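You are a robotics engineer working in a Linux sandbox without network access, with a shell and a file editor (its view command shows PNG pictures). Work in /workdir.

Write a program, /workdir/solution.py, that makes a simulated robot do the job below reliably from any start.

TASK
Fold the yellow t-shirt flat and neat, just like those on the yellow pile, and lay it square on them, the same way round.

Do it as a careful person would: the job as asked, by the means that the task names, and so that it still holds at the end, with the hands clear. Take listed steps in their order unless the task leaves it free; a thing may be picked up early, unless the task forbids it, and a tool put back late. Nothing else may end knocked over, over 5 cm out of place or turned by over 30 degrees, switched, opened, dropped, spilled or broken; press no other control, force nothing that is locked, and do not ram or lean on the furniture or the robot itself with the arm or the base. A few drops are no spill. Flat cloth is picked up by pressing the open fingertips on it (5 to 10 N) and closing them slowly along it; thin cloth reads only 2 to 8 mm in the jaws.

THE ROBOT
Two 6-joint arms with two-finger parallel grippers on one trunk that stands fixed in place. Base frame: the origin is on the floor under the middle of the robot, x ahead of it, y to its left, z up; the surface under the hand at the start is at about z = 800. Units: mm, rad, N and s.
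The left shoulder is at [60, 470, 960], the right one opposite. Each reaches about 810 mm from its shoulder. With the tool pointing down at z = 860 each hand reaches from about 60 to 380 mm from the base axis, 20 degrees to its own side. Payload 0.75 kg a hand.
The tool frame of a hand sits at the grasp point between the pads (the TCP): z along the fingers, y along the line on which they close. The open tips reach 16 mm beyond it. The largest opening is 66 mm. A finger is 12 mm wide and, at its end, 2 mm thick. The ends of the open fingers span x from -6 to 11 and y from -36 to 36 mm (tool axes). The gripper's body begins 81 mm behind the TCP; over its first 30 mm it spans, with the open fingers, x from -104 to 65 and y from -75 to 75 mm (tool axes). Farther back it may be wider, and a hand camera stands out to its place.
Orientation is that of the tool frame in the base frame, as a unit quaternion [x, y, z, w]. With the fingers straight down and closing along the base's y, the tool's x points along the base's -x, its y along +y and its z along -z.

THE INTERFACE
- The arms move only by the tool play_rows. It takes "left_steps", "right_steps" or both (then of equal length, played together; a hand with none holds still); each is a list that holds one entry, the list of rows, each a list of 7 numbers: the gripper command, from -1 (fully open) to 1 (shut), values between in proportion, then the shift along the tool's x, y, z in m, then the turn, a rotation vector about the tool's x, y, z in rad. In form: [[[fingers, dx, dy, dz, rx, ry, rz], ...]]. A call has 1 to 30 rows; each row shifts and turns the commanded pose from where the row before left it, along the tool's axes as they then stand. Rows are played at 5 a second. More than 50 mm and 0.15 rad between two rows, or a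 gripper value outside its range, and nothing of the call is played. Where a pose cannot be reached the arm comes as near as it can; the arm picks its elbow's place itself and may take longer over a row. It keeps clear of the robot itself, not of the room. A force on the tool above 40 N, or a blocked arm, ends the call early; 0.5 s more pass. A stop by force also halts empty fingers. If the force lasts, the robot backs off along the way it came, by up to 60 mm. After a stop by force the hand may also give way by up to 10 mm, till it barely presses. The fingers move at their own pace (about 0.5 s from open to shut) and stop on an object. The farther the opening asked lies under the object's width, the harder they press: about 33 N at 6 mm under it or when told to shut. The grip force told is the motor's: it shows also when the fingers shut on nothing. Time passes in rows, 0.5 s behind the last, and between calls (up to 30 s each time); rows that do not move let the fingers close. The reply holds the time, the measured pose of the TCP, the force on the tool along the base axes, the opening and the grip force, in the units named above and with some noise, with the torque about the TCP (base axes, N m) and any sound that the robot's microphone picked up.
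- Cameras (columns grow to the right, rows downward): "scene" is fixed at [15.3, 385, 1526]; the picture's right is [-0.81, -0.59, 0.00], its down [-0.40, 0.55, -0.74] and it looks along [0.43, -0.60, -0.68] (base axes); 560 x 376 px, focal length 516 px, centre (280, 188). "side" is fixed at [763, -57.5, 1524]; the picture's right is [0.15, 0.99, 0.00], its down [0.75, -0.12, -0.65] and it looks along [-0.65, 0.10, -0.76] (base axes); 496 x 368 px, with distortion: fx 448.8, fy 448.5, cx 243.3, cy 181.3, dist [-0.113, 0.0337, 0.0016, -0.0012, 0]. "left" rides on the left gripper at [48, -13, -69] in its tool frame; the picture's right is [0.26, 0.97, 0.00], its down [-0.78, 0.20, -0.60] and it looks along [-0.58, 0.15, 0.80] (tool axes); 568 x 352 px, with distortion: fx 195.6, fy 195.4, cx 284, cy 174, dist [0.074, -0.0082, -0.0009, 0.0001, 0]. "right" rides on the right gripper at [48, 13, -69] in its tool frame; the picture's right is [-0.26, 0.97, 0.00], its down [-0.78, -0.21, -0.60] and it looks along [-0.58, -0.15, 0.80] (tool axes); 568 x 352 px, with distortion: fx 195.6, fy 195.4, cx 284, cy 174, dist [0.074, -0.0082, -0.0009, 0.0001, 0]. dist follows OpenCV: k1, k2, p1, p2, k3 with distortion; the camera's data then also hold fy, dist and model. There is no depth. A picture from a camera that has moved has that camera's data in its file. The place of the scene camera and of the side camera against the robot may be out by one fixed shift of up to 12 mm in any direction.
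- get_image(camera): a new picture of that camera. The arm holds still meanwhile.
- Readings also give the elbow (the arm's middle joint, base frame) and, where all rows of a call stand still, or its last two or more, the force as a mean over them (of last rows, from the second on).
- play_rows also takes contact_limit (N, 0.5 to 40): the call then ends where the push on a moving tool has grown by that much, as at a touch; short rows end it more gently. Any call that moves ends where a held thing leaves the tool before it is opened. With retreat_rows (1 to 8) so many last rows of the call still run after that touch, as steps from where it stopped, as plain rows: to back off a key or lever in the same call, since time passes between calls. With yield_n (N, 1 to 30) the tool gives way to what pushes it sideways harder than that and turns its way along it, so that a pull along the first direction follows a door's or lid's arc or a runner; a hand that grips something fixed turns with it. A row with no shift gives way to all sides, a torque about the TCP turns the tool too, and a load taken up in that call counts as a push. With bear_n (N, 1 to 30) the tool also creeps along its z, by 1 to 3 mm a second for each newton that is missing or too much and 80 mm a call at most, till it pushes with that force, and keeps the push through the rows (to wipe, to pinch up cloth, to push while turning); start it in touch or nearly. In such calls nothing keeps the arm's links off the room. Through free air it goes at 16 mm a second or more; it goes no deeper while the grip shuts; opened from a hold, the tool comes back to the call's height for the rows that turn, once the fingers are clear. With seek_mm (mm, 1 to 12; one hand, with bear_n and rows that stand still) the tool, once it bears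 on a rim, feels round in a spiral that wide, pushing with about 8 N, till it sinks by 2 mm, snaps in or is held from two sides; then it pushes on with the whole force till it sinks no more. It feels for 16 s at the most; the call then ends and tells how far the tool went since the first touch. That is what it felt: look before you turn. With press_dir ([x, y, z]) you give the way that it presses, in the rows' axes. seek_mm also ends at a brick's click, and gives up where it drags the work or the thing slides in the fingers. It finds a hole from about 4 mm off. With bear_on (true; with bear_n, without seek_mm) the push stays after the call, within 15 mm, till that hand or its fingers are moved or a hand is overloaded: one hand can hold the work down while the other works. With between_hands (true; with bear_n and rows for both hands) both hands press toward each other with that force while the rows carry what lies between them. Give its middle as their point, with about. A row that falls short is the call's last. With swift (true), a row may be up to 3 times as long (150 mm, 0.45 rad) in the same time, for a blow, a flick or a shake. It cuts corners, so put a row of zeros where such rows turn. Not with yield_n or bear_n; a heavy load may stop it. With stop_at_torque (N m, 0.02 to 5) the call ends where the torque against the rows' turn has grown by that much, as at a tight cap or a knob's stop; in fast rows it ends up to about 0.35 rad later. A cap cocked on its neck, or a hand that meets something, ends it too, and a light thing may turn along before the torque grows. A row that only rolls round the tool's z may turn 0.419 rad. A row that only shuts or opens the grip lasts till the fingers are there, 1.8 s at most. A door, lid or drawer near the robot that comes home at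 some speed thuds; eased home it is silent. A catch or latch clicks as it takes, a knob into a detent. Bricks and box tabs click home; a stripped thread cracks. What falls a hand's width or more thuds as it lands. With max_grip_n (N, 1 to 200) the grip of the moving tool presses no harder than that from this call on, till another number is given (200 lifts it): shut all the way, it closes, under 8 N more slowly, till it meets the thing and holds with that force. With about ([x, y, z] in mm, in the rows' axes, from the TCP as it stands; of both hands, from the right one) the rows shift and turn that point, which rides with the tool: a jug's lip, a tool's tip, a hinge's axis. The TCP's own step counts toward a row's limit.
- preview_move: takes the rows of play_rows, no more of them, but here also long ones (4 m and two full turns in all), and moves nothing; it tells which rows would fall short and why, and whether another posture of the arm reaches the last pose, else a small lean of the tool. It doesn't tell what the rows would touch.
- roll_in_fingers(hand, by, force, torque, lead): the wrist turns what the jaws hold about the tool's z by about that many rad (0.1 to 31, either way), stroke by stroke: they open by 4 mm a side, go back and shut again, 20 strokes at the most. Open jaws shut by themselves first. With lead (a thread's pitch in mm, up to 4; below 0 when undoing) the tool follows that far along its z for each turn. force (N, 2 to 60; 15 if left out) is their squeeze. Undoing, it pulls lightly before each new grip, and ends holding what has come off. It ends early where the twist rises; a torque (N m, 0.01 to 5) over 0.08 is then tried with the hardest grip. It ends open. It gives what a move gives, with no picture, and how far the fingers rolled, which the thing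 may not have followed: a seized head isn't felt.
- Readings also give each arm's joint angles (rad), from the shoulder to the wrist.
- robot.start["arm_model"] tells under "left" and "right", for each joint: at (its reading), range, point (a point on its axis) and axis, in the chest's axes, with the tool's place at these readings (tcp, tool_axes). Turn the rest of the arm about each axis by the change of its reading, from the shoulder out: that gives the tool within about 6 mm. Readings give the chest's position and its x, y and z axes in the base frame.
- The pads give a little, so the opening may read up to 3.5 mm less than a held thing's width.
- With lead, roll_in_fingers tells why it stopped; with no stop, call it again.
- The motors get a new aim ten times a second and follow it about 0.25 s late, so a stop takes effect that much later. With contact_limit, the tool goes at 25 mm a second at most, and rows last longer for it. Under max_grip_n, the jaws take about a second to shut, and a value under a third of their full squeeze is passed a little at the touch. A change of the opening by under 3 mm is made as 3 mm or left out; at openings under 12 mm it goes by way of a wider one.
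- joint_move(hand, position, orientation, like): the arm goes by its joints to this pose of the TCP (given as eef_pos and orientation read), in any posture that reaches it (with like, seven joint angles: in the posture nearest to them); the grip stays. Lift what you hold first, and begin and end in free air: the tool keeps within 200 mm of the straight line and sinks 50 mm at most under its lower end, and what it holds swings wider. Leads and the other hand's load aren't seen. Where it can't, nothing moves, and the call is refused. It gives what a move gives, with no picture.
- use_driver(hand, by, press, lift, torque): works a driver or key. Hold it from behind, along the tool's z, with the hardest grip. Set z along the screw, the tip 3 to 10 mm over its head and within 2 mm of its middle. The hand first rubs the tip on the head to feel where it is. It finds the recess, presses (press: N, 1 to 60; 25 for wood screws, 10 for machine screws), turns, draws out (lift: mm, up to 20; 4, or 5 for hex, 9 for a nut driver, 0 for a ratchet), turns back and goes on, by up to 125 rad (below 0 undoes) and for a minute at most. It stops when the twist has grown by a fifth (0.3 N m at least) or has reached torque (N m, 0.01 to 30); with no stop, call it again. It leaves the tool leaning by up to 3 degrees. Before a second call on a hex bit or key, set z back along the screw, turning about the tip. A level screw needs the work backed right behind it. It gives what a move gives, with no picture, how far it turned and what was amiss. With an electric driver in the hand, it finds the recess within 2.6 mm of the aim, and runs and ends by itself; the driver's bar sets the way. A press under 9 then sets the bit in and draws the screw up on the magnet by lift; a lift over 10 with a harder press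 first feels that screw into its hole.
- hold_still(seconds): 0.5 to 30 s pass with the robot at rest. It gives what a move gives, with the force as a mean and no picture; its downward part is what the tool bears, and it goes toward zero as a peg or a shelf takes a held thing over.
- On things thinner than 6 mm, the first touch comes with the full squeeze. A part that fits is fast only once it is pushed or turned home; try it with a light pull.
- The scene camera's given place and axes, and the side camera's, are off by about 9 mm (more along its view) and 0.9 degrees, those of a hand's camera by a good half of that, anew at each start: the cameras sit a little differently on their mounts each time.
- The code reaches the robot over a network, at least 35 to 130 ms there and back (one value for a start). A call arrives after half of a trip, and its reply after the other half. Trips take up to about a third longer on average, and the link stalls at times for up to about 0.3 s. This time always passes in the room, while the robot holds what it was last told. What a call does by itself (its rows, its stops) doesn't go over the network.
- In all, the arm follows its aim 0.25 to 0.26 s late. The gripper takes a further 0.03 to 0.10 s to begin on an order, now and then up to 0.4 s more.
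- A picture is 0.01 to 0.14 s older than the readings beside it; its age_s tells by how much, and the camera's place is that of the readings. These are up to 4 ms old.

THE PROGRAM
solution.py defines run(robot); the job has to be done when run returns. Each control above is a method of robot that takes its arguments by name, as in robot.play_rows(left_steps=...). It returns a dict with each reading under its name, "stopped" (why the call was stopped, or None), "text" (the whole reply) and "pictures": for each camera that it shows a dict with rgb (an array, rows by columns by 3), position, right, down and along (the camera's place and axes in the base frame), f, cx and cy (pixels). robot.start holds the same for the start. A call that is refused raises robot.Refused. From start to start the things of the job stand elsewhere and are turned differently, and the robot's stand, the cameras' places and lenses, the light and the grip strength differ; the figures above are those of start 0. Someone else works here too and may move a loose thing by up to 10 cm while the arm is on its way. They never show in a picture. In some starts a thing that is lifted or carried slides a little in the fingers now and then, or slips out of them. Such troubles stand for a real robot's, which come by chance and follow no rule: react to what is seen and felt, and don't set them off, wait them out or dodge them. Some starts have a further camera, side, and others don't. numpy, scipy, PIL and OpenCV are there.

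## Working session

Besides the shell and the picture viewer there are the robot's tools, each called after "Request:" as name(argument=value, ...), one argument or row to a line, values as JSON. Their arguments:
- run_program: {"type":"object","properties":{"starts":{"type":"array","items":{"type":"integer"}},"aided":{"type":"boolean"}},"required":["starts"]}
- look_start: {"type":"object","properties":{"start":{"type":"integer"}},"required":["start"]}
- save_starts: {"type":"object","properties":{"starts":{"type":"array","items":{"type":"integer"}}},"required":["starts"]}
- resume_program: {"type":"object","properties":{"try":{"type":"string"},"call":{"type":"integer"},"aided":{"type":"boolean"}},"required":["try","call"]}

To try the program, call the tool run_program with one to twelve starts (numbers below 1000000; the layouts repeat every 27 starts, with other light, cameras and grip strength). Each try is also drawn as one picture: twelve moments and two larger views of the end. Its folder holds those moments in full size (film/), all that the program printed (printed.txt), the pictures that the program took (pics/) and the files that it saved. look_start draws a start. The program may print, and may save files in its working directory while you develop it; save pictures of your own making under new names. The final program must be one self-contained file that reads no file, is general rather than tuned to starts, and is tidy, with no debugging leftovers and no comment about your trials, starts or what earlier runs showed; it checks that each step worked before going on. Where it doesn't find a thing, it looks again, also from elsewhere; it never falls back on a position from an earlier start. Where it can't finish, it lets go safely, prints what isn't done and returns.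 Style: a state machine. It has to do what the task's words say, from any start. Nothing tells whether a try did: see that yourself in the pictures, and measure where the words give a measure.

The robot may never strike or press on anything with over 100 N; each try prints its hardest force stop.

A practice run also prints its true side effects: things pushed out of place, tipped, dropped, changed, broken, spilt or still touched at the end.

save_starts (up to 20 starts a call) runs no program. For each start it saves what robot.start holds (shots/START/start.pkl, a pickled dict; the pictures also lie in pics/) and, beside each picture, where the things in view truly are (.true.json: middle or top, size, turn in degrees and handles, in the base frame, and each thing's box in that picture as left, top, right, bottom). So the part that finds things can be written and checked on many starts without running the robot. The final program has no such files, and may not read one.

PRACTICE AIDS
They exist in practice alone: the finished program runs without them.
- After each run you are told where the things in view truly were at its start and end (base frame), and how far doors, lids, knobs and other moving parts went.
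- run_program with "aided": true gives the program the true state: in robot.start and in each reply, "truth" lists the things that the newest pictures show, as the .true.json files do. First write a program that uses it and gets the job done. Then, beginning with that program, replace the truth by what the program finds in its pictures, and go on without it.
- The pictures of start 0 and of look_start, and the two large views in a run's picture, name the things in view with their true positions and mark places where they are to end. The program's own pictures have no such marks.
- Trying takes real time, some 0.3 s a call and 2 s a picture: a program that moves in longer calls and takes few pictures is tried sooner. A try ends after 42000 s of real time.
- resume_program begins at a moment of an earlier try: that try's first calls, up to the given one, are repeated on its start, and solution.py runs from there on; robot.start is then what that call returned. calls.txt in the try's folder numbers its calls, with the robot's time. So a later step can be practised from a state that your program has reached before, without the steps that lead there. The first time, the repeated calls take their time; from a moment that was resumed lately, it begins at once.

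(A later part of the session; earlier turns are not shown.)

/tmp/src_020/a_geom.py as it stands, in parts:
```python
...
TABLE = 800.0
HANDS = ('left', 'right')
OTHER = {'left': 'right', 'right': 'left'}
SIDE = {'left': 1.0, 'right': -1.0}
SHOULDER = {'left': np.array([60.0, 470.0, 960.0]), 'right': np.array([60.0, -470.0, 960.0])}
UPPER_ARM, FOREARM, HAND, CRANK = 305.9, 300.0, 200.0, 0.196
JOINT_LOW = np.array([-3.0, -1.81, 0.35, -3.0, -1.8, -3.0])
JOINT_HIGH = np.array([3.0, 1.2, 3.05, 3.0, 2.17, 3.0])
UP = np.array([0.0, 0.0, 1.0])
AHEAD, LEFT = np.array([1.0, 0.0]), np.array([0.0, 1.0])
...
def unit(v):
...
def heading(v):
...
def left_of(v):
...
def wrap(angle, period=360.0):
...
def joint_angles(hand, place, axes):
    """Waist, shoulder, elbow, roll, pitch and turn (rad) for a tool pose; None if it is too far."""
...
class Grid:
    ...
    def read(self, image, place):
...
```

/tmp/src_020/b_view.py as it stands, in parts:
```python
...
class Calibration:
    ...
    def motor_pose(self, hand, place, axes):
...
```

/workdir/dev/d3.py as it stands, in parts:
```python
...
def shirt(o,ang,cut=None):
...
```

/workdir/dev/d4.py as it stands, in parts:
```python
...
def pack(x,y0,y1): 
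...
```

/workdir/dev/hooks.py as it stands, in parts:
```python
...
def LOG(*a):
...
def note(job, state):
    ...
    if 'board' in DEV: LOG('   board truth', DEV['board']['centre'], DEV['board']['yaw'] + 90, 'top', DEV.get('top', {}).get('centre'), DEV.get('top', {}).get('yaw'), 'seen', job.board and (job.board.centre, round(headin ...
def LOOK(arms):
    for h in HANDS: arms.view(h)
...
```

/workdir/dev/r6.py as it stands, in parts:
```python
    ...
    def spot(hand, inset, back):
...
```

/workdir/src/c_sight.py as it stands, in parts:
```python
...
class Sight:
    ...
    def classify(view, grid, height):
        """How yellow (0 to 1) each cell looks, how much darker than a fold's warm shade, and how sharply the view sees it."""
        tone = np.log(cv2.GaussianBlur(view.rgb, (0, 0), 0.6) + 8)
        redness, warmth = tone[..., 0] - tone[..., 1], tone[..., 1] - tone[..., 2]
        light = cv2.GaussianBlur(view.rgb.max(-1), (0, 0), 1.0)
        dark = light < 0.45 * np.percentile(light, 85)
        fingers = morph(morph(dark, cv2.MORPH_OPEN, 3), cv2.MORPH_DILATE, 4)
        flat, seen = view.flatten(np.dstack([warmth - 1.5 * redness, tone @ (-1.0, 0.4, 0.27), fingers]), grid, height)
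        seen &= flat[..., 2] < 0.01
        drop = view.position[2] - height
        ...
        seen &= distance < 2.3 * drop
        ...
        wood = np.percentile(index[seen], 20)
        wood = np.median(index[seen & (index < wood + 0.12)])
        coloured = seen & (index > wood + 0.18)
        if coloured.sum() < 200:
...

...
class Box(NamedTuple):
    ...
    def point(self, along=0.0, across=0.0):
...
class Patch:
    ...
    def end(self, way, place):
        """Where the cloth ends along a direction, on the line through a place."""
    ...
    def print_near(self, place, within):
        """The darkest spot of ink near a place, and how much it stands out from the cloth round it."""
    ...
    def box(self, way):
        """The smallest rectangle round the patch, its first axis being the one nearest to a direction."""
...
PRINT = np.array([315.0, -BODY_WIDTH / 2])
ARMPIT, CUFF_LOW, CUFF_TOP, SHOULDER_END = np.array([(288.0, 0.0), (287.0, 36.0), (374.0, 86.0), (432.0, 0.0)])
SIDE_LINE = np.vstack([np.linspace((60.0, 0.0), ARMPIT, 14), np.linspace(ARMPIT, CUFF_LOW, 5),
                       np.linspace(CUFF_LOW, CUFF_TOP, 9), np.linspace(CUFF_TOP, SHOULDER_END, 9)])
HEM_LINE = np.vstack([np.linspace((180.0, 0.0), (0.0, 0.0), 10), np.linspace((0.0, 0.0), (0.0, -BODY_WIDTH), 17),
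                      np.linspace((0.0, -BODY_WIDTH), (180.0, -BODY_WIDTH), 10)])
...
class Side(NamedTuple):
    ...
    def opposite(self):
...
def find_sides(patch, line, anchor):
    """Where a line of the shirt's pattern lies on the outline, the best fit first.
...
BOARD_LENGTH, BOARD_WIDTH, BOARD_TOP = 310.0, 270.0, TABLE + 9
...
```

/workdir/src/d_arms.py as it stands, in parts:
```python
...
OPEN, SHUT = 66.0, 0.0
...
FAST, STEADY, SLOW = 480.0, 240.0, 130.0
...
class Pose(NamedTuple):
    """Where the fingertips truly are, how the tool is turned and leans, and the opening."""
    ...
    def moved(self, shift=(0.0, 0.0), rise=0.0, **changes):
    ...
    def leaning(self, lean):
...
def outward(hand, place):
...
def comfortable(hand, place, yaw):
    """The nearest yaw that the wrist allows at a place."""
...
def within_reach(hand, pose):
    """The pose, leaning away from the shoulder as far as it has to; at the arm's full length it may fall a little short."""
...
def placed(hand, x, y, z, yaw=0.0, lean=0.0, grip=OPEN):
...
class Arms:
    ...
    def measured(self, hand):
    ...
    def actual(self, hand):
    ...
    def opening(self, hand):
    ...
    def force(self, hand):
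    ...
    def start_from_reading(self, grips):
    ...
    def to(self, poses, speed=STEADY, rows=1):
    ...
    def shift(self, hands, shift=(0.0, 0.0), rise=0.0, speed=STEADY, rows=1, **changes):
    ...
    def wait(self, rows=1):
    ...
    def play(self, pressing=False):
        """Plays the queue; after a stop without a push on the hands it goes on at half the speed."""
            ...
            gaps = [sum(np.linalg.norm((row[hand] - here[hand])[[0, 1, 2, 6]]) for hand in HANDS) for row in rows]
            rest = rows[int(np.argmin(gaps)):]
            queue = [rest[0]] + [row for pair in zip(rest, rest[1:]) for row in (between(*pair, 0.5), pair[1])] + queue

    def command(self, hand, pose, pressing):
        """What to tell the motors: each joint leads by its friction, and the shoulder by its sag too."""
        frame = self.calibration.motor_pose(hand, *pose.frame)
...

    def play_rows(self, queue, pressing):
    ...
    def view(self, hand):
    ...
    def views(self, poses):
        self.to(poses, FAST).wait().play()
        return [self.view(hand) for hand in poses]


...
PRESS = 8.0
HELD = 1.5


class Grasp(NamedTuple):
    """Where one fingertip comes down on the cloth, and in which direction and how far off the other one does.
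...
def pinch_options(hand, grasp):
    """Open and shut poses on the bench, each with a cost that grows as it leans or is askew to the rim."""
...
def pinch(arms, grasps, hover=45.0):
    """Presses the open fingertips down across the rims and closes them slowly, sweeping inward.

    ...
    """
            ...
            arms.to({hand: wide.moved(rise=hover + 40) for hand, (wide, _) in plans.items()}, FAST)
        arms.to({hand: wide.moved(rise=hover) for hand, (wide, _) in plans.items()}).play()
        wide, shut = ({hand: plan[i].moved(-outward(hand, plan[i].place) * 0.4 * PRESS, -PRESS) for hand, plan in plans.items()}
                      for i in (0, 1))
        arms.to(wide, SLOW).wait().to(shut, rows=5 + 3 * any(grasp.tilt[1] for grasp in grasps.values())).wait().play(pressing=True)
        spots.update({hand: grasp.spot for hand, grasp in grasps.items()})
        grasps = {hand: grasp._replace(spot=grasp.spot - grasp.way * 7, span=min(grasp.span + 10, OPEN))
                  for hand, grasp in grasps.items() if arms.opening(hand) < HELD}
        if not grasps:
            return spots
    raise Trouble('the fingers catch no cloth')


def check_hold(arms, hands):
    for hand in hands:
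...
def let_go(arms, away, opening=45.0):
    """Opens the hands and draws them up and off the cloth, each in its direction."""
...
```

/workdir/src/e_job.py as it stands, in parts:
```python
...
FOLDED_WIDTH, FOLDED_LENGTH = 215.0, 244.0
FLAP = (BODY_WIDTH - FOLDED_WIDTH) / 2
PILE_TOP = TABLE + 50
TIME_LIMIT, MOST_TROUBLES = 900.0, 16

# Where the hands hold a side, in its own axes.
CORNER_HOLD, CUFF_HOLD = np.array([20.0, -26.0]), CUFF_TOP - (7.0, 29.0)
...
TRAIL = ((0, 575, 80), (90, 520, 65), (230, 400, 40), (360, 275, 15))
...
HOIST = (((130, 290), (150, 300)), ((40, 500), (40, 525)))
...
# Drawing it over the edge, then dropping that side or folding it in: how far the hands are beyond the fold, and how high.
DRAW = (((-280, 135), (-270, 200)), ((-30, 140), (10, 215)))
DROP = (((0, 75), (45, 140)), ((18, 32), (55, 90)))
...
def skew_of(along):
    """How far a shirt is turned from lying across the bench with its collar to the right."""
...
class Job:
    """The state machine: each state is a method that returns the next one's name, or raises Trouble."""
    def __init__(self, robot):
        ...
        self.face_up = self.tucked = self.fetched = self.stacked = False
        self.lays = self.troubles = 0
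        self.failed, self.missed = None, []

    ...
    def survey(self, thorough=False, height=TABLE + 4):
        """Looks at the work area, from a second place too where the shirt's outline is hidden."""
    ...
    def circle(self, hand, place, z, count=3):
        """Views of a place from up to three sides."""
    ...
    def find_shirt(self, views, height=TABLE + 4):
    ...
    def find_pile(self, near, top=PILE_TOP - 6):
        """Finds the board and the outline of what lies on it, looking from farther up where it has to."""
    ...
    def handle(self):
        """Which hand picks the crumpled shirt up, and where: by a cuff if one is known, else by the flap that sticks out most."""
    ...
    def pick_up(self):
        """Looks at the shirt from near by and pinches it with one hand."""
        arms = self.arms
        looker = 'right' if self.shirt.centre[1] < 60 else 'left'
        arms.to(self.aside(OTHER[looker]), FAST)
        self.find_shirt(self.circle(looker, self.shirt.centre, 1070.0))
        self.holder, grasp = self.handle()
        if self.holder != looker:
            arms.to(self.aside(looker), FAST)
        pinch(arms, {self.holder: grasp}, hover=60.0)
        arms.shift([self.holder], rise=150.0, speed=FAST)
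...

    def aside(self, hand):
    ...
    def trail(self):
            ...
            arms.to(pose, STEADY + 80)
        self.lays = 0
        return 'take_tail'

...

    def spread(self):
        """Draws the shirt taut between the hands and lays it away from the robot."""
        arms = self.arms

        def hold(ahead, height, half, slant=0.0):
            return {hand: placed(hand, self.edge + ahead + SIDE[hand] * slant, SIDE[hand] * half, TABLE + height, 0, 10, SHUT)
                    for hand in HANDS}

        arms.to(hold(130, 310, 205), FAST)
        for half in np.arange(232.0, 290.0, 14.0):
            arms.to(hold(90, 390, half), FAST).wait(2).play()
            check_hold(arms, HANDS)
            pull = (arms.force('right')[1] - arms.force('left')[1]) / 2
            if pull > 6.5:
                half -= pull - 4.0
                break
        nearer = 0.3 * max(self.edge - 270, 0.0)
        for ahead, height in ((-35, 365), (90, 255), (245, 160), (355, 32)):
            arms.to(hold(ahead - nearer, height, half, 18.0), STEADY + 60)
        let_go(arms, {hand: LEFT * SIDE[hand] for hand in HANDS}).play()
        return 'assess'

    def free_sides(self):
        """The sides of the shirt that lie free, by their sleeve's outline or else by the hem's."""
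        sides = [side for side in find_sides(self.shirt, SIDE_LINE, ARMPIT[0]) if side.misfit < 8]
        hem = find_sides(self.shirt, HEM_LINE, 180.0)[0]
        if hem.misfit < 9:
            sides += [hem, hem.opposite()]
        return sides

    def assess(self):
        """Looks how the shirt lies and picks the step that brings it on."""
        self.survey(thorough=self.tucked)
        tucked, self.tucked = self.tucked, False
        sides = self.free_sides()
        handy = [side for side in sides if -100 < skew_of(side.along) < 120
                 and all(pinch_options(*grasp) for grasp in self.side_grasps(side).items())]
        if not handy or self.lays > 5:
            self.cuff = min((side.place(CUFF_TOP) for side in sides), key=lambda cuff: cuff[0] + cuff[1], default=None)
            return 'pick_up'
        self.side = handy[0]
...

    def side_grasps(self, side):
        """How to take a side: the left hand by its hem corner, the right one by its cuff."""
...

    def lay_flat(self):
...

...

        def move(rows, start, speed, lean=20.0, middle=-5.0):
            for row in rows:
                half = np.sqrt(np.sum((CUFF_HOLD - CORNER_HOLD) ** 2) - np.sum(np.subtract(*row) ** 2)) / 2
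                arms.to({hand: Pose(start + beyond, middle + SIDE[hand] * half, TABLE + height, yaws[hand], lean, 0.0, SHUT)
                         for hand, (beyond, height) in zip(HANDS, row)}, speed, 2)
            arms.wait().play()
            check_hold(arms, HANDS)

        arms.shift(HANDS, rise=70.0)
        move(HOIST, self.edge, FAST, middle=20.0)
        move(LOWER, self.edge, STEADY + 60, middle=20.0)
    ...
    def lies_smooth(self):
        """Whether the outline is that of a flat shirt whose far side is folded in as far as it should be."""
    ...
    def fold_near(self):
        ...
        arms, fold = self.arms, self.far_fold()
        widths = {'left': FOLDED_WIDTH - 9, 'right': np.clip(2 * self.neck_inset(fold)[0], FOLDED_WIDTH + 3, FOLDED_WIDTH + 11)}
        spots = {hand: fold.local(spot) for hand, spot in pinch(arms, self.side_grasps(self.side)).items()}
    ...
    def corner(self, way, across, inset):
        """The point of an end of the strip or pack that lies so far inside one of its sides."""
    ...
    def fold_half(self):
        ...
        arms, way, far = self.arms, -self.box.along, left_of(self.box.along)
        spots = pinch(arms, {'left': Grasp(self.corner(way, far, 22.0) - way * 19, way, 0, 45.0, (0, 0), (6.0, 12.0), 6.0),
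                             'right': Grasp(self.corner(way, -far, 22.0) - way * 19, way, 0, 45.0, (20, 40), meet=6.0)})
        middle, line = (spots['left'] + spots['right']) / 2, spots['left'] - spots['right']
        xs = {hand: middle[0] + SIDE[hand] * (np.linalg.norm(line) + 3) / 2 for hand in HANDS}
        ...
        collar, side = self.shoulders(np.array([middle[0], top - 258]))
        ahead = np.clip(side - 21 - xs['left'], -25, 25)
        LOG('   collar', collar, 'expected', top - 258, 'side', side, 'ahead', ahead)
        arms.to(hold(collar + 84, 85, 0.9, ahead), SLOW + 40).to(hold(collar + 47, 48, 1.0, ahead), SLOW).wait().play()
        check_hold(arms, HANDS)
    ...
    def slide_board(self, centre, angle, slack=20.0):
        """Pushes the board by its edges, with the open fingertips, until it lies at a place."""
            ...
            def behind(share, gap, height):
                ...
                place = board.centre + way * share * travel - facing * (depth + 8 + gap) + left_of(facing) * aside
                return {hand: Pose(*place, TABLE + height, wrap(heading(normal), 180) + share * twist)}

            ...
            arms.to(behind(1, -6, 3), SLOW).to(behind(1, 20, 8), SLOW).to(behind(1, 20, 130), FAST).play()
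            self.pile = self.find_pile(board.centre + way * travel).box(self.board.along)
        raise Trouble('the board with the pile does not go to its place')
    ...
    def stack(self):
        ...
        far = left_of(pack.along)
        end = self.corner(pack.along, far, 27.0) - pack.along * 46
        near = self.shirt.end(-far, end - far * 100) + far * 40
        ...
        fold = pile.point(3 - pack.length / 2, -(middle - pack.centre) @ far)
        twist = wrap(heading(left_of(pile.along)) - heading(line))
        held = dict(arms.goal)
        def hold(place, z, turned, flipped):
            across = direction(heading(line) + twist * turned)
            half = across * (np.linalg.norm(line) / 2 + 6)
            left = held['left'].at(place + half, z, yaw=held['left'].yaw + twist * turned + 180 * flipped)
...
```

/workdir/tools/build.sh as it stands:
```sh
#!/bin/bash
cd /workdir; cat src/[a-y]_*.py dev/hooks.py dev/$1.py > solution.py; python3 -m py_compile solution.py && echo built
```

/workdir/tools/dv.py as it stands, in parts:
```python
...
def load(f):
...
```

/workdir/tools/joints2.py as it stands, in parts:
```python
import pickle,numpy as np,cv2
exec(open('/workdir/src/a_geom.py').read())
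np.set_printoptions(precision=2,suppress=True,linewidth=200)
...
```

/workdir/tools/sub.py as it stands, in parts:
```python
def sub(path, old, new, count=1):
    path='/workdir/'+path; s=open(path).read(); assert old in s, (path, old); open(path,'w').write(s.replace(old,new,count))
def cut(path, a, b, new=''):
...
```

View /workdir/view/a.png

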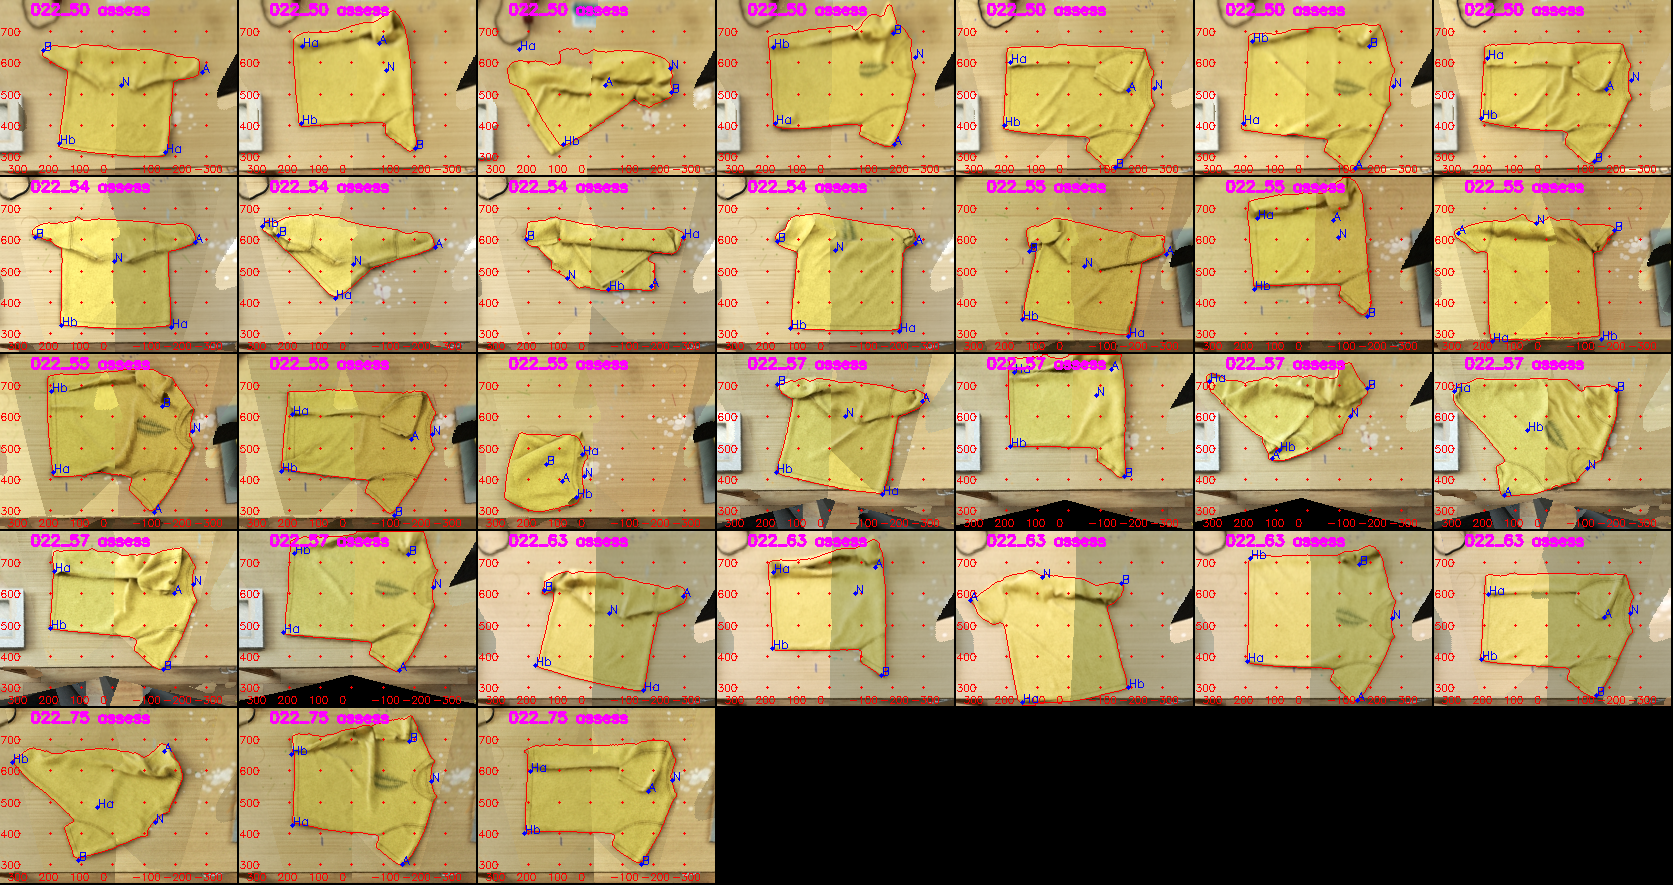

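```bash
cd /workdir; tail -42 runs/022_start66/log.txt | cut -c1-260; python3 - <<'E'
import pickle,glob
for f in sorted(glob.glob('/workdir/runs/022_start66/v*.pkl'))[-3:]:
    r=pickle.load(open(f,'rb'))['rep']; print(f,r['time_s'],r['left_joint angles'],r['right_joint angles'])
E
grep -n "slide\|fetch_pile" -A26 runs/022_start50/log.txt | tail -50 | cut -c1-220
```

```text
  #173 rows=10 t=245.0 dt=2.6 wall=5001
      r [463, 54, 796, 84, 3, 24] err=[-3.1  8.2  8. ] F=[0.  1.5 3.8] open=2.4   
== trail call 173 t 245.0
   truth [[645, 210, 802], [498, 87, 804], [654, -230, 840], [636, -162, 833]] neck [645.0, -286.0, 826.0] top 847.0 corners [[571, -277, 822], [656, -279, 818], [702, 220, 818], [464, 92, 802]]
   board truth [494.0, -493.0, 804.0] -1.0 top [495.0, -486.0, 840.0] -89.0 seen (array([ 492., -490.]), -2)
  #174 rows=21 t=249.8 dt=4.8 wall=5098
      r [470, 30, 1375, -100, 57, 70] err=[-2.4 -0.4  3.1] F=[-4.1 -3.6 -4.2] open=2.4   
== take_tail call 175 t 249.8
   truth [[447, -32, 1153], [469, 19, 1340], [468, 20, 1009], [575, 57, 922]] neck [432.0, 41.0, 944.0] top 1395.0 corners [[364, 2, 1004], [437, -40, 1077], [577, 47, 926], [467, 128, 1006]]
   board truth [494.0, -493.0, 804.0] -1.0 top [495.0, -486.0, 840.0] -89.0 seen (array([ 492., -490.]), -2)
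  #176 rows=14 t=253.3 dt=3.5 wall=5159
      l [360, 40, 1060, 0, 2, -3] err=[-2.8  2.8  4.6] F=[-4.3  5.6 -4. ] open=65.5
      r [470, -330, 1075, -100, 14, 5] err=[-0.3  0.6  0.5] F=[-0.2 -0.4  0.4] open=2.4   
  #179 rows=7 t=255.5 dt=2.2 wall=5195
      l [480, 115, 1060, -90, 8, -6] err=[-1.  -0.1  3.3] F=[-5.3  4.5 -3.5] open=65.5
      r [470, -330, 1075, -100, 14, 5] err=[-0.5  0.4 -0. ] F=[-1.3  0.  -0.4] open=2.4   
  #181 rows=6 t=257.5 dt=2.0 wall=5221
      l [504, -44, 851, -12, 35, -8] err=[ 2.8 -1.4  3.6] F=[ 0.  -1.   1.1] open=49.7
      r [470, -330, 1075, -100, 14, 5] err=[-0.8  0.2 -0.5] F=[-1.2  0.1  0.4] open=2.4   
  #182 rows=10 t=260.1 dt=2.6 wall=5264
      l [499, -51, 798, -12, 35, -8] err=[1.7 0.9 7.4] F=[-3.6  8.1  3.9] open=3.5
      r [470, -330, 1075, -100, 14, 5] err=[-0.8  0.  -1. ] F=[-0.6 -0.5  0.4] open=2.4   
== trail call 183 t 260.1
   truth [[486, -305, 825], [463, -330, 1017], [471, -207, 801], [562, -27, 809]] neck [426.0, -115.0, 802.0] top 1095.0 corners [[387, -272, 850], [475, -344, 1049], [572, -31, 808], [433, -37, 810]]
   board truth [494.0, -493.0, 804.0] -1.0 top [495.0, -486.0, 840.0] -89.0 seen (array([ 492., -490.]), -2)
  #184 rows=28 t=266.9 dt=6.8 wall=5389
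      l [470, -30, 1375, -60, 57, -70] err=[-0.5 -1.5  5.6] F=[ 1.8 -1.7  3.7] open=3.1
      r [380, -330, 1100, 0, 0, 0] err=[ 0.3  0.3 -0.5] F=[2.5 2.2 1.2] open=66.1   
== take_tail call 185 t 266.9
   truth [[518, -50, 998], [454, -142, 867], [470, -13, 928], [509, 5, 1389]] neck [513.0, 24.0, 1185.0] top 1399.0 corners [[391, 10, 1016], [446, -157, 876], [545, -108, 955], [549, 24, 1137]]
   board truth [494.0, -493.0, 804.0] -1.0 top [495.0, -486.0, 840.0] -89.0 seen (array([ 492., -490.]), -2)
  #186 rows=14 t=271.1 dt=4.2 wall=5444
      l [470, 330, 1075, -60, 14, -5] err=[ 38.  -72.5  85.7] F=[-2.1  0.3 -2. ] open=3.1
      r [360, -40, 1060, 0, 2, 3] err=[1.4 1.  7.1] F=[1.8 2.9 2.5] open=66.1 ['stopped in row 14 (left hand): the arm was blocked; the commanded pose is now the measured one']  stopped in row 14 (left hand): the arm was blocked; the commanded pose is now the 
  #188 rows=3 t=271.9 dt=0.8 wall=5456
      l [470, 330, 1075, -60, 14, -5] err=[ 38.  -72.5  85.6] F=[-1.6  0.  -1.9] open=3.1   a move fell short
  #189 rows=5 t=272.6 dt=0.7 wall=5466
      l [470, 330, 1075, -60, 14, -5] err=[ 39.7 -72.3  81.1] F=[-2.9  1.1 -4.1] open=3.1   a move fell short
TROUBLE in take_tail
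== recover call 189 t 272.6
   truth [[512, 212, 805], [447, 10, 802], [483, 208, 801], [545, 218, 1126]] neck [465.0, 316.0, 982.0] top 1178.0 corners [[422, 11, 805], [468, 19, 802], [546, 274, 1065], [469, 345, 930]]
   board truth [494.0, -493.0, 804.0] -1.0 top [495.0, -486.0, 840.0] -89.0 seen (array([ 492., -490.]), -2)
/workdir/runs/022_start66/v051_pick_up_right.pkl 239.1 [0.422, -0.026, 0.0, 1.407, -0.033, 1.751, 0.438] [0.798, 0.764, 0.0, 0.524, -0.065, 0.997, 2.086]
/workdir/runs/022_start66/v052_take_tail_left.pkl 253.3 [0.974, 0.637, 0.0, 0.536, -0.038, 1.888, 0.983] [0.347, 0.058, 0.0, 1.422, -0.058, 1.381, 1.981]
/workdir/runs/022_start66/v053_take_tail_left.pkl 255.5 [0.716, 0.679, 0.0, 0.473, -0.042, 1.801, -0.846] [0.347, 0.058, 0.0, 1.424, -0.058, 1.382, 1.981]
377:== fetch_pile call 187 t 245.6
378-   truth [[371, 11, 824], [506, 7, 813], [407, 77, 807], [474, 112, 816]] neck [440.0, -4.0, 802.0] top 850.0 corners [[328, 228, 819], [339, 8, 804], [547, 7, 823], [549, 218, 808]]
379-   board truth [505.0, -683.0, 804.0] 7.0 top [505.0, -676.0, 840.0] -81.0 seen (array([ 510., -674.]), 9)
380-  #188 rows=13 t=249.2 dt=3.6 wall=4711
381-      l [282, 440, 1100, 0, 0, 0] err=[-2.4  0.7  1.2] F=[ 1.5 -0.2  2. ] open=66.0
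382-      r [400, -674, 1150, 0, 0, 0] err=[-2.5 -1.1  2.5] F=[-3.3  3.1 -4.5] open=65.6   
383-  #190 rows=7 t=251.2 dt=2.0 wall=4717
384-      r [520, -749, 1150, 90, 19, -11] err=[-2.9 -4.8  1. ] F=[-5.3  2.4 -4.4] open=65.6   
385-  #192 rows=12 t=254.2 dt=3.0 wall=4727
386-      r [520, -639, 1150, -80, 11, -4] err=[-2.3 -5.   0.8] F=[-1.1  0.4 -3.2] open=65.6   
387-  #194 rows=28 t=261.6 dt=7.4 wall=4760
388-      r [440, -399, 803, -88, 0, 0] err=[ 3.8 -0.3  8.1] F=[ 3.3 -0.5  1.3] open=65.6   
389-  #195 rows=8 t=263.8 dt=2.2 wall=4771
390-      r [415, -328, 930, -90, 0, 0] err=[0.9 1.3 1.6] F=[-0.6 -1.1 -1.3] open=65.6   
391-  #196 rows=8 t=265.9 dt=2.1 wall=4777
392-      r [290, -165, 1150, 0, 0, 0] err=[-2.3 -1.7  2.3] F=[-2.3 -2.5 -4. ] open=65.6   
393-  #198 rows=7 t=268.1 dt=2.2 wall=4783
394-      r [410, -240, 1150, 90, 0, 0] err=[-2.2 -2.   5.2] F=[-5.1 -3.  -4.6] open=65.6   
395-  #200 rows=12 t=271.1 dt=3.0 wall=4792
396-      r [410, -130, 1150, -80, 9, 8] err=[-2.7 -1.1  6.3] F=[-2.9 -3.1 -2.9] open=65.6   
397-  #202 rows=6 t=273.9 dt=2.8 wall=4801
398-      r [290, -165, 1240, 0, 8, 11] err=[-4.8 -0.1  2.5] F=[-0.7 -0.8 -3.6] open=65.6   
399-  #204 rows=7 t=275.9 dt=2.0 wall=4808
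400-      r [410, -240, 1240, 90, 15, 10] err=[-4.5 -2.2  6.5] F=[-3.7 -2.5 -5.5] open=65.6   
401-  #206 rows=12 t=279.1 dt=3.2 wall=4817
402-      r [410, -130, 1240, -80, 23, 22] err=[-4.3  0.4  3.9] F=[1.8 0.8 1.6] open=65.6   
403:TROUBLE in fetch_pile
404-== recover call 207 t 279.1
405-   truth [[371, 11, 824], [506, 7, 813], [407, 77, 807], [474, 112, 816]] neck [440.0, -4.0, 802.0] top 850.0 corners [[328, 228, 819], [339, 8, 804], [547, 7, 823], [549, 218, 808]]
406-   board truth [505.0, -683.0, 804.0] 7.0 top [432.0, -199.0, 831.0] -88.0 seen (array([ 510., -674.]), 9)
```

```bash
cd /workdir; python3 - <<'E'
exec(open('tools/sub.py').read())
# colour index
sub('src/c_sight.py','''        tone = np.log(cv2.GaussianBlur(view.rgb, (0, 0), 0.6) + 8)
        redness, warmth = tone[..., 0] - tone[..., 1], tone[..., 1] - tone[..., 2]
''','''        smooth = cv2.GaussianBlur(view.rgb, (0, 0), 0.6)
        tone = np.log(smooth + 8)
        hue = (tone - np.log(290 - smooth)) @ (-1.5, 2.5, -1.0)
''')
sub('src/c_sight.py','np.dstack([warmth - 1.5 * redness, tone','np.dstack([hue, tone')
sub('src/c_sight.py','wood + 0.12)','wood + 0.2)')
sub('src/c_sight.py','wood + 0.18)','wood + 0.3)')
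# joints
sub('src/a_geom.py','[-3.0, -1.81, 0.35, -3.0, -1.8, -3.0]','[-3.0, -1.81, 0.42, -2.87, -1.8, -2.87]')
sub('src/a_geom.py','[3.0, 1.2, 3.05, 3.0, 2.17, 3.0]','[3.0, 1.2, 3.05, 2.87, 2.17, 2.87]')
sub('src/d_arms.py','self.to(poses, FAST).wait().play()','self.to(poses, FAST).wait(2).play()')
sub('src/d_arms.py','HELD = 1.5\n','CAUGHT, HELD = 1.5, 0.6\n')
sub('src/d_arms.py','if arms.opening(hand) < HELD}','if arms.opening(hand) < CAUGHT}')
E
cat > dev/e5.py <<'E'
def run(robot):
    job = Job(robot); arms = job.arms
    job.step('calibrate')
    def J(tag):
        print(tag, arms.reading['left_joint angles'], np.round(arms.measured('left')[0]), arms.reading['stopped'], arms.force('left'))
    x = 470
    poses = [{'left': placed('left', x, aside - 30, TABLE + height, -60, lean, SHUT)} for aside, height, lean in TRAIL]
    arms.to(job.aside('right'), FAST).to(poses[0], FAST).wait(2).play(); J('top')
    # beyond reach
    p, R = arms.measured('left'); out = unit(p - HAND * R[:, 2] - SHOULDER['left'])
    for step in (0.015, 0.015, 0.03):
        r = robot.play_rows(left_steps=[[[1.0, *(R.T @ out * step).tolist(), 0, 0, 0]]]); arms.reading.update(r); J('out'); print(r['text'][-300:])
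    r = robot.play_rows(left_steps=[[[1.0, *(R.T @ out * -0.04).tolist(), 0, 0, 0]] * 2]); arms.reading.update(r); J('back')
    arms.start_from_reading({'left': SHUT, 'right': OPEN})
    try:
        arms.to(poses[0], FAST).wait(2).play(); J('top')
        for pose in poses[1:]: arms.to(pose, STEADY + 80)
        arms.play(); J('trail')
    except Trouble as e: print('TROUBLE', e); J('trouble')
    p, R = arms.measured('left'); q = joint_angles('left', p + [0, 0, 50], R)
    try:
        r = robot.joint_move(hand='left', position=(p + [0, 0, 50]).tolist(), orientation=Rotation.from_matrix(R).as_quat().tolist(), like=np.insert(q * (-1, 1, 1, -1, 1, -1), 2, 0).tolist())
        arms.reading.update(r); J('joint_move'); print(q, r['text'])
    except robot.Refused as e: print('refused', e)
E
tools/build.sh e5
```

```text
built
```

Request:
run_program(
  starts=[66],
)

```text
start 66: the program ran to its end; ended at 31 s after 26 calls; force stops 0; side effects: none; picture: runs/023_start66/film.png
truly, at the start (base frame, mm): yellow t-shirt middle [510.0, -57.0, 832.0], its own corners (two of the hem, then the upper outer ends) [[483.0, -2.0, 801.0], [535.0, -47.0, 801.0], [512.0, -163.0, 804.0], [478.0, -88.0, 801.0]], the middle of its top edge [479.0, -75.0, 859.0], 18% lying open
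truly, at the end (base frame, mm): yellow t-shirt middle [510.0, -57.0, 832.0], its own corners (two of the hem, then the upper outer ends) [[483.0, -2.0, 801.0], [535.0, -47.0, 801.0], [512.0, -163.0, 804.0], [478.0, -88.0, 801.0]], the middle of its top edge [479.0, -75.0, 859.0], 18% lying open; folded yellow t-shirt middle [495.0, -486.0, 840.0], turned -89.0 degrees; folded yellow t-shirt middle [493.0, -494.0, 819.0], turned -92.0 degrees; shirt board middle [494.0, -493.0, 804.0], turned -91.0 degrees; staple gun lever middle [675.0, 627.0, 937.0], turned to -0.0 degrees (shut 0.0, open 22.0); unstapled canvas middle [470.0, 600.0, 810.0], turned 90.0 degrees
truly, parts that move: staple gun lever turns from 0 (shut) to 22 (open) degrees: -0 at the start, -0 to -0 on the way, -0 at the end
13 calibrate | top [0.897, 0.461, 0.0, 0.475, -0.037, 0.628, -0.143] [ 455.  -18. 1382.] None [-4.5  5.4 -3.9]
out [0.897, 0.559, 0.0, 0.279, -0.037, 0.717, -0.148] [ 458.  -21. 1387.] None [-2.2  2.5 -1.7]
ng: 66.1
right_grasp_force: 0.1
right_joint angles: [0.429, -0.01, 0.0, 1.382, -0.061, 1.751, 0.328]
right_elbow: [112.0, -445.9, 1261.1]
left joints allow a turn about the tool's z of: [2.793, -3.142]
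chest position: [-0.1, 0.0, 960.2]
chest axes: [[1.0, 0.0, 0.0], [0.0, 1.0, 0.0], [0.0, 0.0, 1.0]]
out [0.897, 0.56, 0.0, 0.274, -0.035, 0.721, -0.148] [ 458.  -21. 1387.] None [-2.   3.3 -2.1]
ng: 66.1
right_grasp_force: 0.1
right_joint angles: [0.429, -0.01, 0.0, 1.382, -0.061, 1.751, 0.328]
right_elbow: [112.0, -445.9, 1261.1]
left joints allow a turn about the tool's z of: [2.793, -3.142]
chest position: [-0.1, 0.0, 960.2]
chest axes: [[1.0, 0.0, 0.0], [0.0, 1.0, 0.0], [0.0, 0.0, 1.0]]
out [0.897, 0.56, 0.0, 0.274, -0.035, 0.721, -0.148] [ 458.  -21. 1387.] None [-0.9  2.4 -2.8]
g: 66.1
right_grasp_force: 0.0
right_joint angles: [0.429, -0.009, 0.0, 1.382, -0.061, 1.751, 0.328]
right_elbow: [112.0, -445.9, 1261.1]
left joints allow a turn about the tool's z of: [2.793, -3.142]
chest position: [-0.1, 0.0, 960.2]
chest axes: [[1.0, 0.0, 0.0], [0.0, 1.0, 0.0], [0.0, 0.0, 1.0]]
back [0.897, 0.119, 0.0, 1.222, -0.094, 0.241, -0.086] [ 429.   14. 1317.] None [ 2.4 -3.7  1.8]
top [0.897, 0.403, 0.0, 0.546, -0.047, 0.579, -0.131] [ 448.   -8. 1396.] None [-4.1  4.9 -5. ]
trail [0.328, 0.016, 0.0, 1.436, -0.007, 1.381, -0.707] [ 460.  335. 1104.] None [ 0.2 -0.3  0.3]
joint_move [0.328, 0.052, 0.0, 1.237, -0.01, 1.559, -0.707] [ 460.  337. 1148.] None [-3.9  1.3 -2.8]
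[-0.3  0.1  1.2  0.   1.6  0.7] time_s: 31.2
left_eef_pos: [459.7, 336.7, 1148.0]
left_orientation: [0.488, 0.86, 0.032, 0.142]
left_wrist_force: [-3.9, 1.3, -2.8]
left_torque: [-0.05, -0.06, -0.03]
left_opening: 0.0
left_grasp_force: 24.8
left_joint angles: [0.328, 0.052, 0.0, 1.237, -0.01, 1.559, -0.707]
left_elbow: [131.0, 446.0, 1255.9]
right_eef_pos: [387.5, -332.8, 1120.4]
right_orientation: [-0.044, 0.999, -0.024, 0.019]
right_wrist_force: [-1.6, -0.1, -1.2]
right_torque: [-0.03, 0.01, 0.01]
right_opening: 66.1
right_grasp_force: 0.1
right_joint angles: [0.431, -0.009, 0.0, 1.381, -0.061, 1.751, 0.33]
right_elbow: [112.2, -446.0, 1259.8]
chest position: [-0.1, 0.0, 960.2]
chest axes: [[1.0, 0.0, 0.0], [0.0, 1.0, 0.0], [0.0, 0.0, 1.0]]
```

```bash
cd /workdir; python3 - <<'E'
exec(open('tools/sub.py').read())
# --- arms: elbow rescue, closed-loop press
sub('src/d_arms.py','''            rest = rows[int(np.argmin(gaps)):]
''','''            rest = rows[int(np.argmin(gaps)):]
            for hand in HANDS:
                if self.reading[hand + '_joint angles'][3] < CRANK + 0.03:
                    self.bend_elbow(hand, rest[0][hand])
''')
sub('src/d_arms.py','''    def command(self, hand, pose, pressing):''','''    def bend_elbow(self, hand, pose):
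        """Brings an arm whose elbow has gone past straight back to its usual posture."""
        place, axes = self.calibration.motor_pose(hand, *within_reach(hand, pose.moved(rise=15.0)).frame)
        joints = joint_angles(hand, place, axes) * (-SIDE[hand], 1, 1, -SIDE[hand], 1, -SIDE[hand])
        try:
            self.reading.update(self.robot.joint_move(hand=hand, position=place.tolist(), like=np.insert(joints, 2, 0.0).tolist(),
                                                      orientation=Rotation.from_matrix(axes).as_quat().tolist()))
        except self.robot.Refused as refusal:
            print(f'the {hand} elbow stays straight: {refusal}')
        self.aim[hand] = self.measured(hand)

    def command(self, hand, pose, pressing):''')
cut('src/d_arms.py','''        arms.to({hand: wide.moved(rise=hover) for hand, (wide, _) in plans.items()}).play()''','''        spots.update({hand: grasp.spot''','''        arms.to({hand: wide.moved(rise=hover) for hand, (wide, _) in plans.items()}).play()
        depths = dict.fromkeys(plans, PRESS)

        def pressed(which):
            return {hand: plan[which].moved(-outward(hand, plan[which].place) * 0.4 * depths[hand], -depths[hand])
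                    for hand, plan in plans.items()}

        arms.to(pressed(0), SLOW).play(pressing=True)
        for hand in plans:
            if arms.force(hand)[2] < 5.5:
                depths[hand] += min((8.0 - arms.force(hand)[2]) / 0.7, 10.0)
        arms.to(pressed(0)).to(pressed(1), rows=5 + 3 * any(grasp.tilt[1] for grasp in grasps.values())).wait().play(pressing=True)
''')
# --- job
sub('src/e_job.py','''        arms = self.arms
        looker = 'right' if self.shirt.centre[1] < 60 else 'left'
        arms.to(self.aside(OTHER[looker]), FAST)
        self.find_shirt(self.circle(looker, self.shirt.centre, 1070.0))
        self.holder, grasp = self.handle()
        if self.holder != looker:
            arms.to(self.aside(looker), FAST)
''','''        arms = self.arms
        if self.shirt.area < HEAP_AREA:
            looker = 'right' if self.shirt.centre[1] < 60 else 'left'
            arms.to(self.aside(OTHER[looker]), FAST)
            self.find_shirt(self.circle(looker, self.shirt.centre, 1070.0))
        self.holder, grasp = self.handle()
        arms.to(self.aside(OTHER[self.holder]), FAST)
''')
sub('src/e_job.py','"""Looks at the shirt from near by and pinches it with one hand."""','"""Pinches the shirt with one hand; a heap gets a look from near by first."""')
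sub('src/e_job.py','PILE_TOP = TABLE + 50\n','PILE_TOP = TABLE + 50\nHEAP_AREA = 70000.0\n')
sub('src/e_job.py','((-30, 140), (10, 215)))','((-50, 140), (25, 215)))')
cut('src/e_job.py','    def spread(self):','    def side_grasps(self, side):','''    def spread(self):
        """Draws the shirt taut between the hands and lays it away from the robot."""
        arms = self.arms
        board = max(self.board.point(ahead, BOARD_WIDTH / 2)[1] for ahead in (0.0, BOARD_LENGTH / 2))
        middle = np.clip(board + 325, -25.0, 0.0)

        def hold(ahead, height, half, slant=0.0):
            return {hand: placed(hand, self.edge + ahead + SIDE[hand] * slant, middle + SIDE[hand] * half, TABLE + height, 0, 10, SHUT)
                    for hand in HANDS}

        arms.to(hold(130, 310, 205), FAST)
        for half in np.arange(232.0, 290.0, 14.0):
            arms.to(hold(90, 390, half), FAST).wait(2).play()
            check_hold(arms, HANDS)
            pull = (arms.force('right')[1] - arms.force('left')[1]) / 2
            if pull > 6.5:
                half -= pull - 4.0
                break
        nearer = 0.3 * max(self.edge - 270, 0.0)
        for ahead, height in ((-35, 365), (90, 255), (245, 160), (355, 32)):
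            arms.to(hold(ahead - nearer, height, half, 18.0), STEADY + 60)
        let_go(arms, {hand: LEFT * SIDE[hand] for hand in HANDS}).play()
        return 'assess'

    def within_grasp(self, grasps):
        return all(grasp.spot[0] > self.edge + 8 and pinch_options(hand, grasp) for hand, grasp in grasps.items())

    def assess(self):
        """Looks how the shirt lies and picks the step that brings it on."""
        self.survey(thorough=self.tucked)
        tucked, self.tucked = self.tucked, False
        hem = find_sides(self.shirt, HEM_LINE, 180.0)[0]
        by_hem = [hem, hem.opposite()] if hem.misfit < 9 else []
        sides = [side for side in find_sides(self.shirt, SIDE_LINE, ARMPIT[0]) if side.misfit < 8] + by_hem
        handy = [side for side in sides if -100 < skew_of(side.along) < 120 and self.within_grasp(self.side_grasps(side))]
        lengthwise = [side for side in by_hem if 45 < skew_of(side.along) < 135 and side.out[1] < 0]
        if lengthwise and self.crossings < 2 and self.within_grasp(self.cross_grasps(lengthwise[0])):
            self.side = lengthwise[0]
            return 'cross'
        if not handy or self.lays > 5:
            self.cuff = min((side.place(CUFF_TOP) for side in sides), key=lambda cuff: cuff[0] + cuff[1], default=None)
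            return 'pick_up'
        self.side = handy[0]
        self.face_up = self.shirt.print_near(self.side.place(PRINT), 55)[1] > 0.034
        LOG('   side', np.round([self.side.misfit, skew_of(self.side.along), 1000 * self.shirt.print_near(self.side.place(PRINT), 55)[1]], 1))
        return 'fold_near' if tucked and not self.face_up and self.lies_smooth() else 'lay_flat'

    def cross_grasps(self, side):
        return {'left': self.side_grasps(side.opposite())['left'], 'right': self.side_grasps(side)['right']}

    def cross(self):
        """Takes a cuff and the hem's corner on the other side: hanging so, the shirt shakes its collar out."""
        self.crossings += 1
        pinch(self.arms, self.cross_grasps(self.side))
        self.arms.shift(HANDS, rise=70.0)
        return 'spread'

''')
sub('src/e_job.py','self.lays = self.troubles = 0','self.lays = self.crossings = self.troubles = 0')
sub('src/e_job.py','''        self.lays = 0
        return 'take_tail\'''','''        self.lays = self.crossings = 0
        return 'take_tail\'''')
sub('src/e_job.py','''                half = np.sqrt(np.sum((CUFF_HOLD - CORNER_HOLD) ** 2) - np.sum(np.subtract(*row) ** 2)) / 2
                arms.to({hand: Pose(start + beyond, middle + SIDE[hand] * half, TABLE + height, yaws[hand], lean, 0.0, SHUT)
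                         for hand, (beyond, height) in zip(HANDS, row)}, speed, 2)
''','''                half = np.sqrt(np.sum((CUFF_HOLD - CORNER_HOLD) ** 2) - np.sum(np.subtract(*row) ** 2)) / 2 + taut
                places = {hand: (start + beyond, middle + SIDE[hand] * half, TABLE + height) for hand, (beyond, height) in zip(HANDS, row)}
                arms.to({hand: Pose(*place, comfortable(hand, place, yaws[hand]), lean, 0.0, SHUT) for hand, place in places.items()}, speed, 2)
''')
sub('src/e_job.py','def move(rows, start, speed, lean=20.0, middle=-5.0):','def move(rows, start, speed, lean=20.0, middle=-5.0, taut=4.0):')
sub('src/e_job.py','move(HOIST, self.edge, FAST, middle=20.0)','move(HOIST, self.edge, FAST, middle=20.0, taut=0.0)')
sub('src/e_job.py','FOLDED_WIDTH + 3, FOLDED_WIDTH + 11)','FOLDED_WIDTH + 3, FOLDED_WIDTH + 7)')
# half fold
sub('src/e_job.py','''- way * 19, way, 0, 45.0, (0, 0), (6.0, 12.0), 6.0),''','''- way * 21, way, 0, 45.0, (0, 0), (6.0, 12.0), 6.0),''')
sub('src/e_job.py','''- way * 19, way, 0, 45.0, (20, 40), meet=6.0)})
''','''- way * 28, way, 0, 50.0, (20, 40), meet=6.0)})
        spots['right'] = spots['right'] + way * 7
''')
sub('src/e_job.py',"np.clip(side - 21 - xs['left'], -25, 25)","np.clip(side - 21 - xs['left'], -10, 10)")
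sub('src/e_job.py','hold(collar + 84, 85, 0.9, ahead), SLOW + 40).to(hold(collar + 47, 48','hold(collar + 101, 85, 0.9, ahead), SLOW + 40).to(hold(collar + 65, 48')
# board
cut('src/e_job.py','''                return {hand: Pose(*place, TABLE + height, wrap(heading(normal), 180) + share * twist)}''','''            self.pile = self.find_pile(board.centre + way * travel)''','''                return {hand: Pose(*place, TABLE + height, wrap(heading(normal), 180) + share * twist, *(facing * 12))}

            arms.to(behind(0, 26, 130), FAST).to(behind(0, 26, 30)).to(behind(0, 26, -4), SLOW).play()
            bench = arms.actual(hand).z
            arms.to(behind(0, -20, -4), SLOW / 2).play()
            done = float(arms.actual(hand).z < bench + 5)
            arms.to(behind(done, -12, -4), SLOW).to(behind(done, 20, 8), SLOW).to(behind(done, 20, 130), FAST).play()
''')
sub('src/e_job.py','self.find_pile(board.centre + way * travel)','self.find_pile(board.centre + way * travel * done)')
# stack
cut('src/e_job.py','''        end = self.corner(pack.along, far, 27.0)''','''        twist = wrap(heading(left_of(pile.along)) - heading(line))''','''        end = self.corner(pack.along, far, 38.0) - pack.along * 46
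        near = self.shirt.end(-far, end - far * 100) + far * 40
        pull = VARIANT(28.0, 24.0)
        spots = pinch(arms, {'left': Grasp(near, -far, -90, 60.0, (0, 0), (8.0, VARIANT(21.0, 32.0)), -7.0)})
        arms.to({'left': arms.goal['left'].moved(rise=24.0).leaning(far * 46)}).shift(['left'], -far * pull, speed=SLOW / 2).play()
        LOOK(arms)
        spots.update(pinch(arms, {'right': Grasp(end, pack.along, 0, 62.0, (0, 20), (8.0, 21.0), -7.0)}))
        LOOK(arms)
        spots = {'left': spots['left'] + far * (5 - pull), 'right': spots['right']}
        middle, line = (spots['left'] + spots['right']) / 2, spots['left'] - spots['right']
        hang = pack.length / 2 + (middle - pack.centre) @ pack.along
        fold = pile.point(3 - pack.length / 2, -(middle - pack.centre) @ far - 10)
''')
sub('src/e_job.py','half = across * (np.linalg.norm(line) / 2 + 6)','half = across * (np.linalg.norm(line) / 2 + 2)')
sub('dev/hooks.py','def LOOK(arms):','''def VARIANT(*options):
    try: return options[int(os.getcwd().split('start')[1].split('_')[0]) % len(options)]
    except Exception: return options[0]
def LOOK(arms):''')
E
cat > dev/e6.py <<'E'
def run(robot):
    job = Job(robot); arms = job.arms
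    job.step('calibrate'); note(job, 'fetch')
    job.pile = job.find_pile(job.board.centre).box(job.board.along); home = job.board
    job.slide_board(np.array([max(job.edge + 60, 400.), -350.]), 0.0, 14.0); note(job, 'back'); print('at', job.board.centre, arms.reading['time_s'])
    job.slide_board(home.centre, heading(home.along)); note(job, 'end')
E
tools/build.sh r7; export OMP_NUM_THREADS=1; python3 tools/dry.py dev/d3.py
```

```text
built
270
   !! low body left [ 355. -136.  775.] 781 lay_flat
   !! low body left [ 356. -134.  775.] 781 lay_flat
   !! low body left [ 358. -133.  775.] 781 lay_flat
   !! low body left [ 359. -131.  775.] 781 lay_flat
   !! low body left [ 360. -129.  775.] 781 lay_flat
   !! low body left [ 361. -128.  775.] 781 lay_flat
   !! low body left [ 361. -128.  775.] 781 lay_flat
   board [ 500. -570.]
   board [ 500. -570.]
   board [ 500. -570.]
   board [ 500. -570.]
   board [ 500. -570.]
   board [ 500. -570.]
   board [ 500. -570.]
   TROUBLE fetch_pile the board with the pile does not go to its place
   TROUBLE stack the left hand cannot reach [ 350. -521. 1091.]
   board [ 500. -570.]
   board [ 500. -570.]
['pick_up 12 >trail', 'trail 3 >take_tail', 'take_tail 11 >spread', 'spread 7 >assess', 'assess 2 >cross', 'assess 1 >cross', 'lay_flat 16 >assess', 'assess 2 >lay_flat', 'lay_flat 17 >assess', 'assess 4 >fold_near', 'fold_near 11 >check_strip', 'check_strip 4 >fold_half', 'fold_half 15 >check_pack', 'check_pack 4 >fetch_pile', 'fetch_pile 87 >?', 'stack 16 >?', 'inspect 9 >clear_pile', 'clear_pile 24 >put_back', 'put_back 0 >assess'] 243.2
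320
   !! low body left [ 388. -133.  774.] 779 lay_flat
   !! low body left [ 389. -132.  774.] 779 lay_flat
   !! low body left [ 390. -130.  774.] 779 lay_flat
   !! low body left [ 392. -129.  774.] 779 lay_flat
   !! low body left [ 393. -128.  774.] 779 lay_flat
   !! low body left [ 395. -126.  774.] 779 lay_flat
   !! low body left [ 395. -126.  774.] 779 lay_flat
   board [ 500. -570.]
   board [ 500. -570.]
   board [ 500. -570.]
   board [ 500. -570.]
   board [ 500. -570.]
   board [ 500. -570.]
   board [ 500. -570.]
   TROUBLE fetch_pile the board with the pile does not go to its place
   TROUBLE stack the left hand cannot reach [ 395. -453. 1091.]
   board [ 500. -570.]
   board [ 500. -570.]
['pick_up 13 >trail', 'trail 3 >take_tail', 'take_tail 11 >spread', 'spread 7 >assess', 'assess 2 >cross', 'assess 1 >cross', 'lay_flat 16 >assess', 'assess 3 >lay_flat', 'lay_flat 17 >assess', 'assess 4 >fold_near', 'fold_near 11 >check_strip', 'check_strip 4 >fold_half', 'fold_half 15 >check_pack', 'check_pack 4 >fetch_pile', 'fetch_pile 94 >?', 'stack 16 >?', 'inspect 9 >clear_pile', 'clear_pile 24 >put_back', 'put_back 0 >assess'] 251.4
370
   !! low body left [ 419. -130.  774.] 778 lay_flat
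   !! low body left [ 421. -129.  773.] 777 lay_flat
   !! low body left [ 423. -128.  773.] 777 lay_flat
   !! low body left [ 424. -127.  773.] 777 lay_flat
   !! low body left [ 426. -125.  773.] 777 lay_flat
   !! low body left [ 427. -124.  773.] 777 lay_flat
   !! low body left [ 427. -124.  773.] 777 lay_flat
   !! low body right [399. 110. 774.] 779 fold_half
   !! low body right [400. 108. 774.] 779 fold_half
   !! low body right [401. 106. 774.] 779 fold_half
   !! low body right [402. 104. 774.] 779 fold_half
   !! low body right [403. 102. 774.] 779 fold_half
   !! low body right [404. 100. 774.] 779 fold_half
   !! low body right [405.  98. 774.] 779 fold_half
   !! low body right [407.  96. 774.] 779 fold_half
   !! low body right [408.  94. 774.] 779 fold_half
   !! low body right [408.  94. 774.] 779 fold_half
   board [ 500. -570.]
   board [ 500. -570.]
   board [ 500. -570.]
   board [ 500. -570.]
   board [ 500. -570.]
   board [ 500. -570.]
   board [ 500. -570.]
   TROUBLE fetch_pile the board with the pile does not go to its place
   TROUBLE stack the left hand cannot reach [ 368. -485. 1091.]
   board [ 500. -570.]
   board [ 500. -570.]
['pick_up 13 >trail', 'trail 3 >take_tail', 'take_tail 11 >spread', 'spread 7 >assess', 'assess 2 >cross', 'assess 1 >cross', 'lay_flat 16 >assess', 'assess 3 >lay_flat', 'lay_flat 17 >assess', 'assess 4 >fold_near', 'fold_near 11 >check_strip', 'check_strip 4 >fold_half', 'fold_half 14 >check_pack', 'check_pack 4 >fetch_pile', 'fetch_pile 88 >?', 'stack 16 >?', 'inspect 9 >clear_pile', 'clear_pile 24 >put_back', 'put_back 0 >assess'] 245.0
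```

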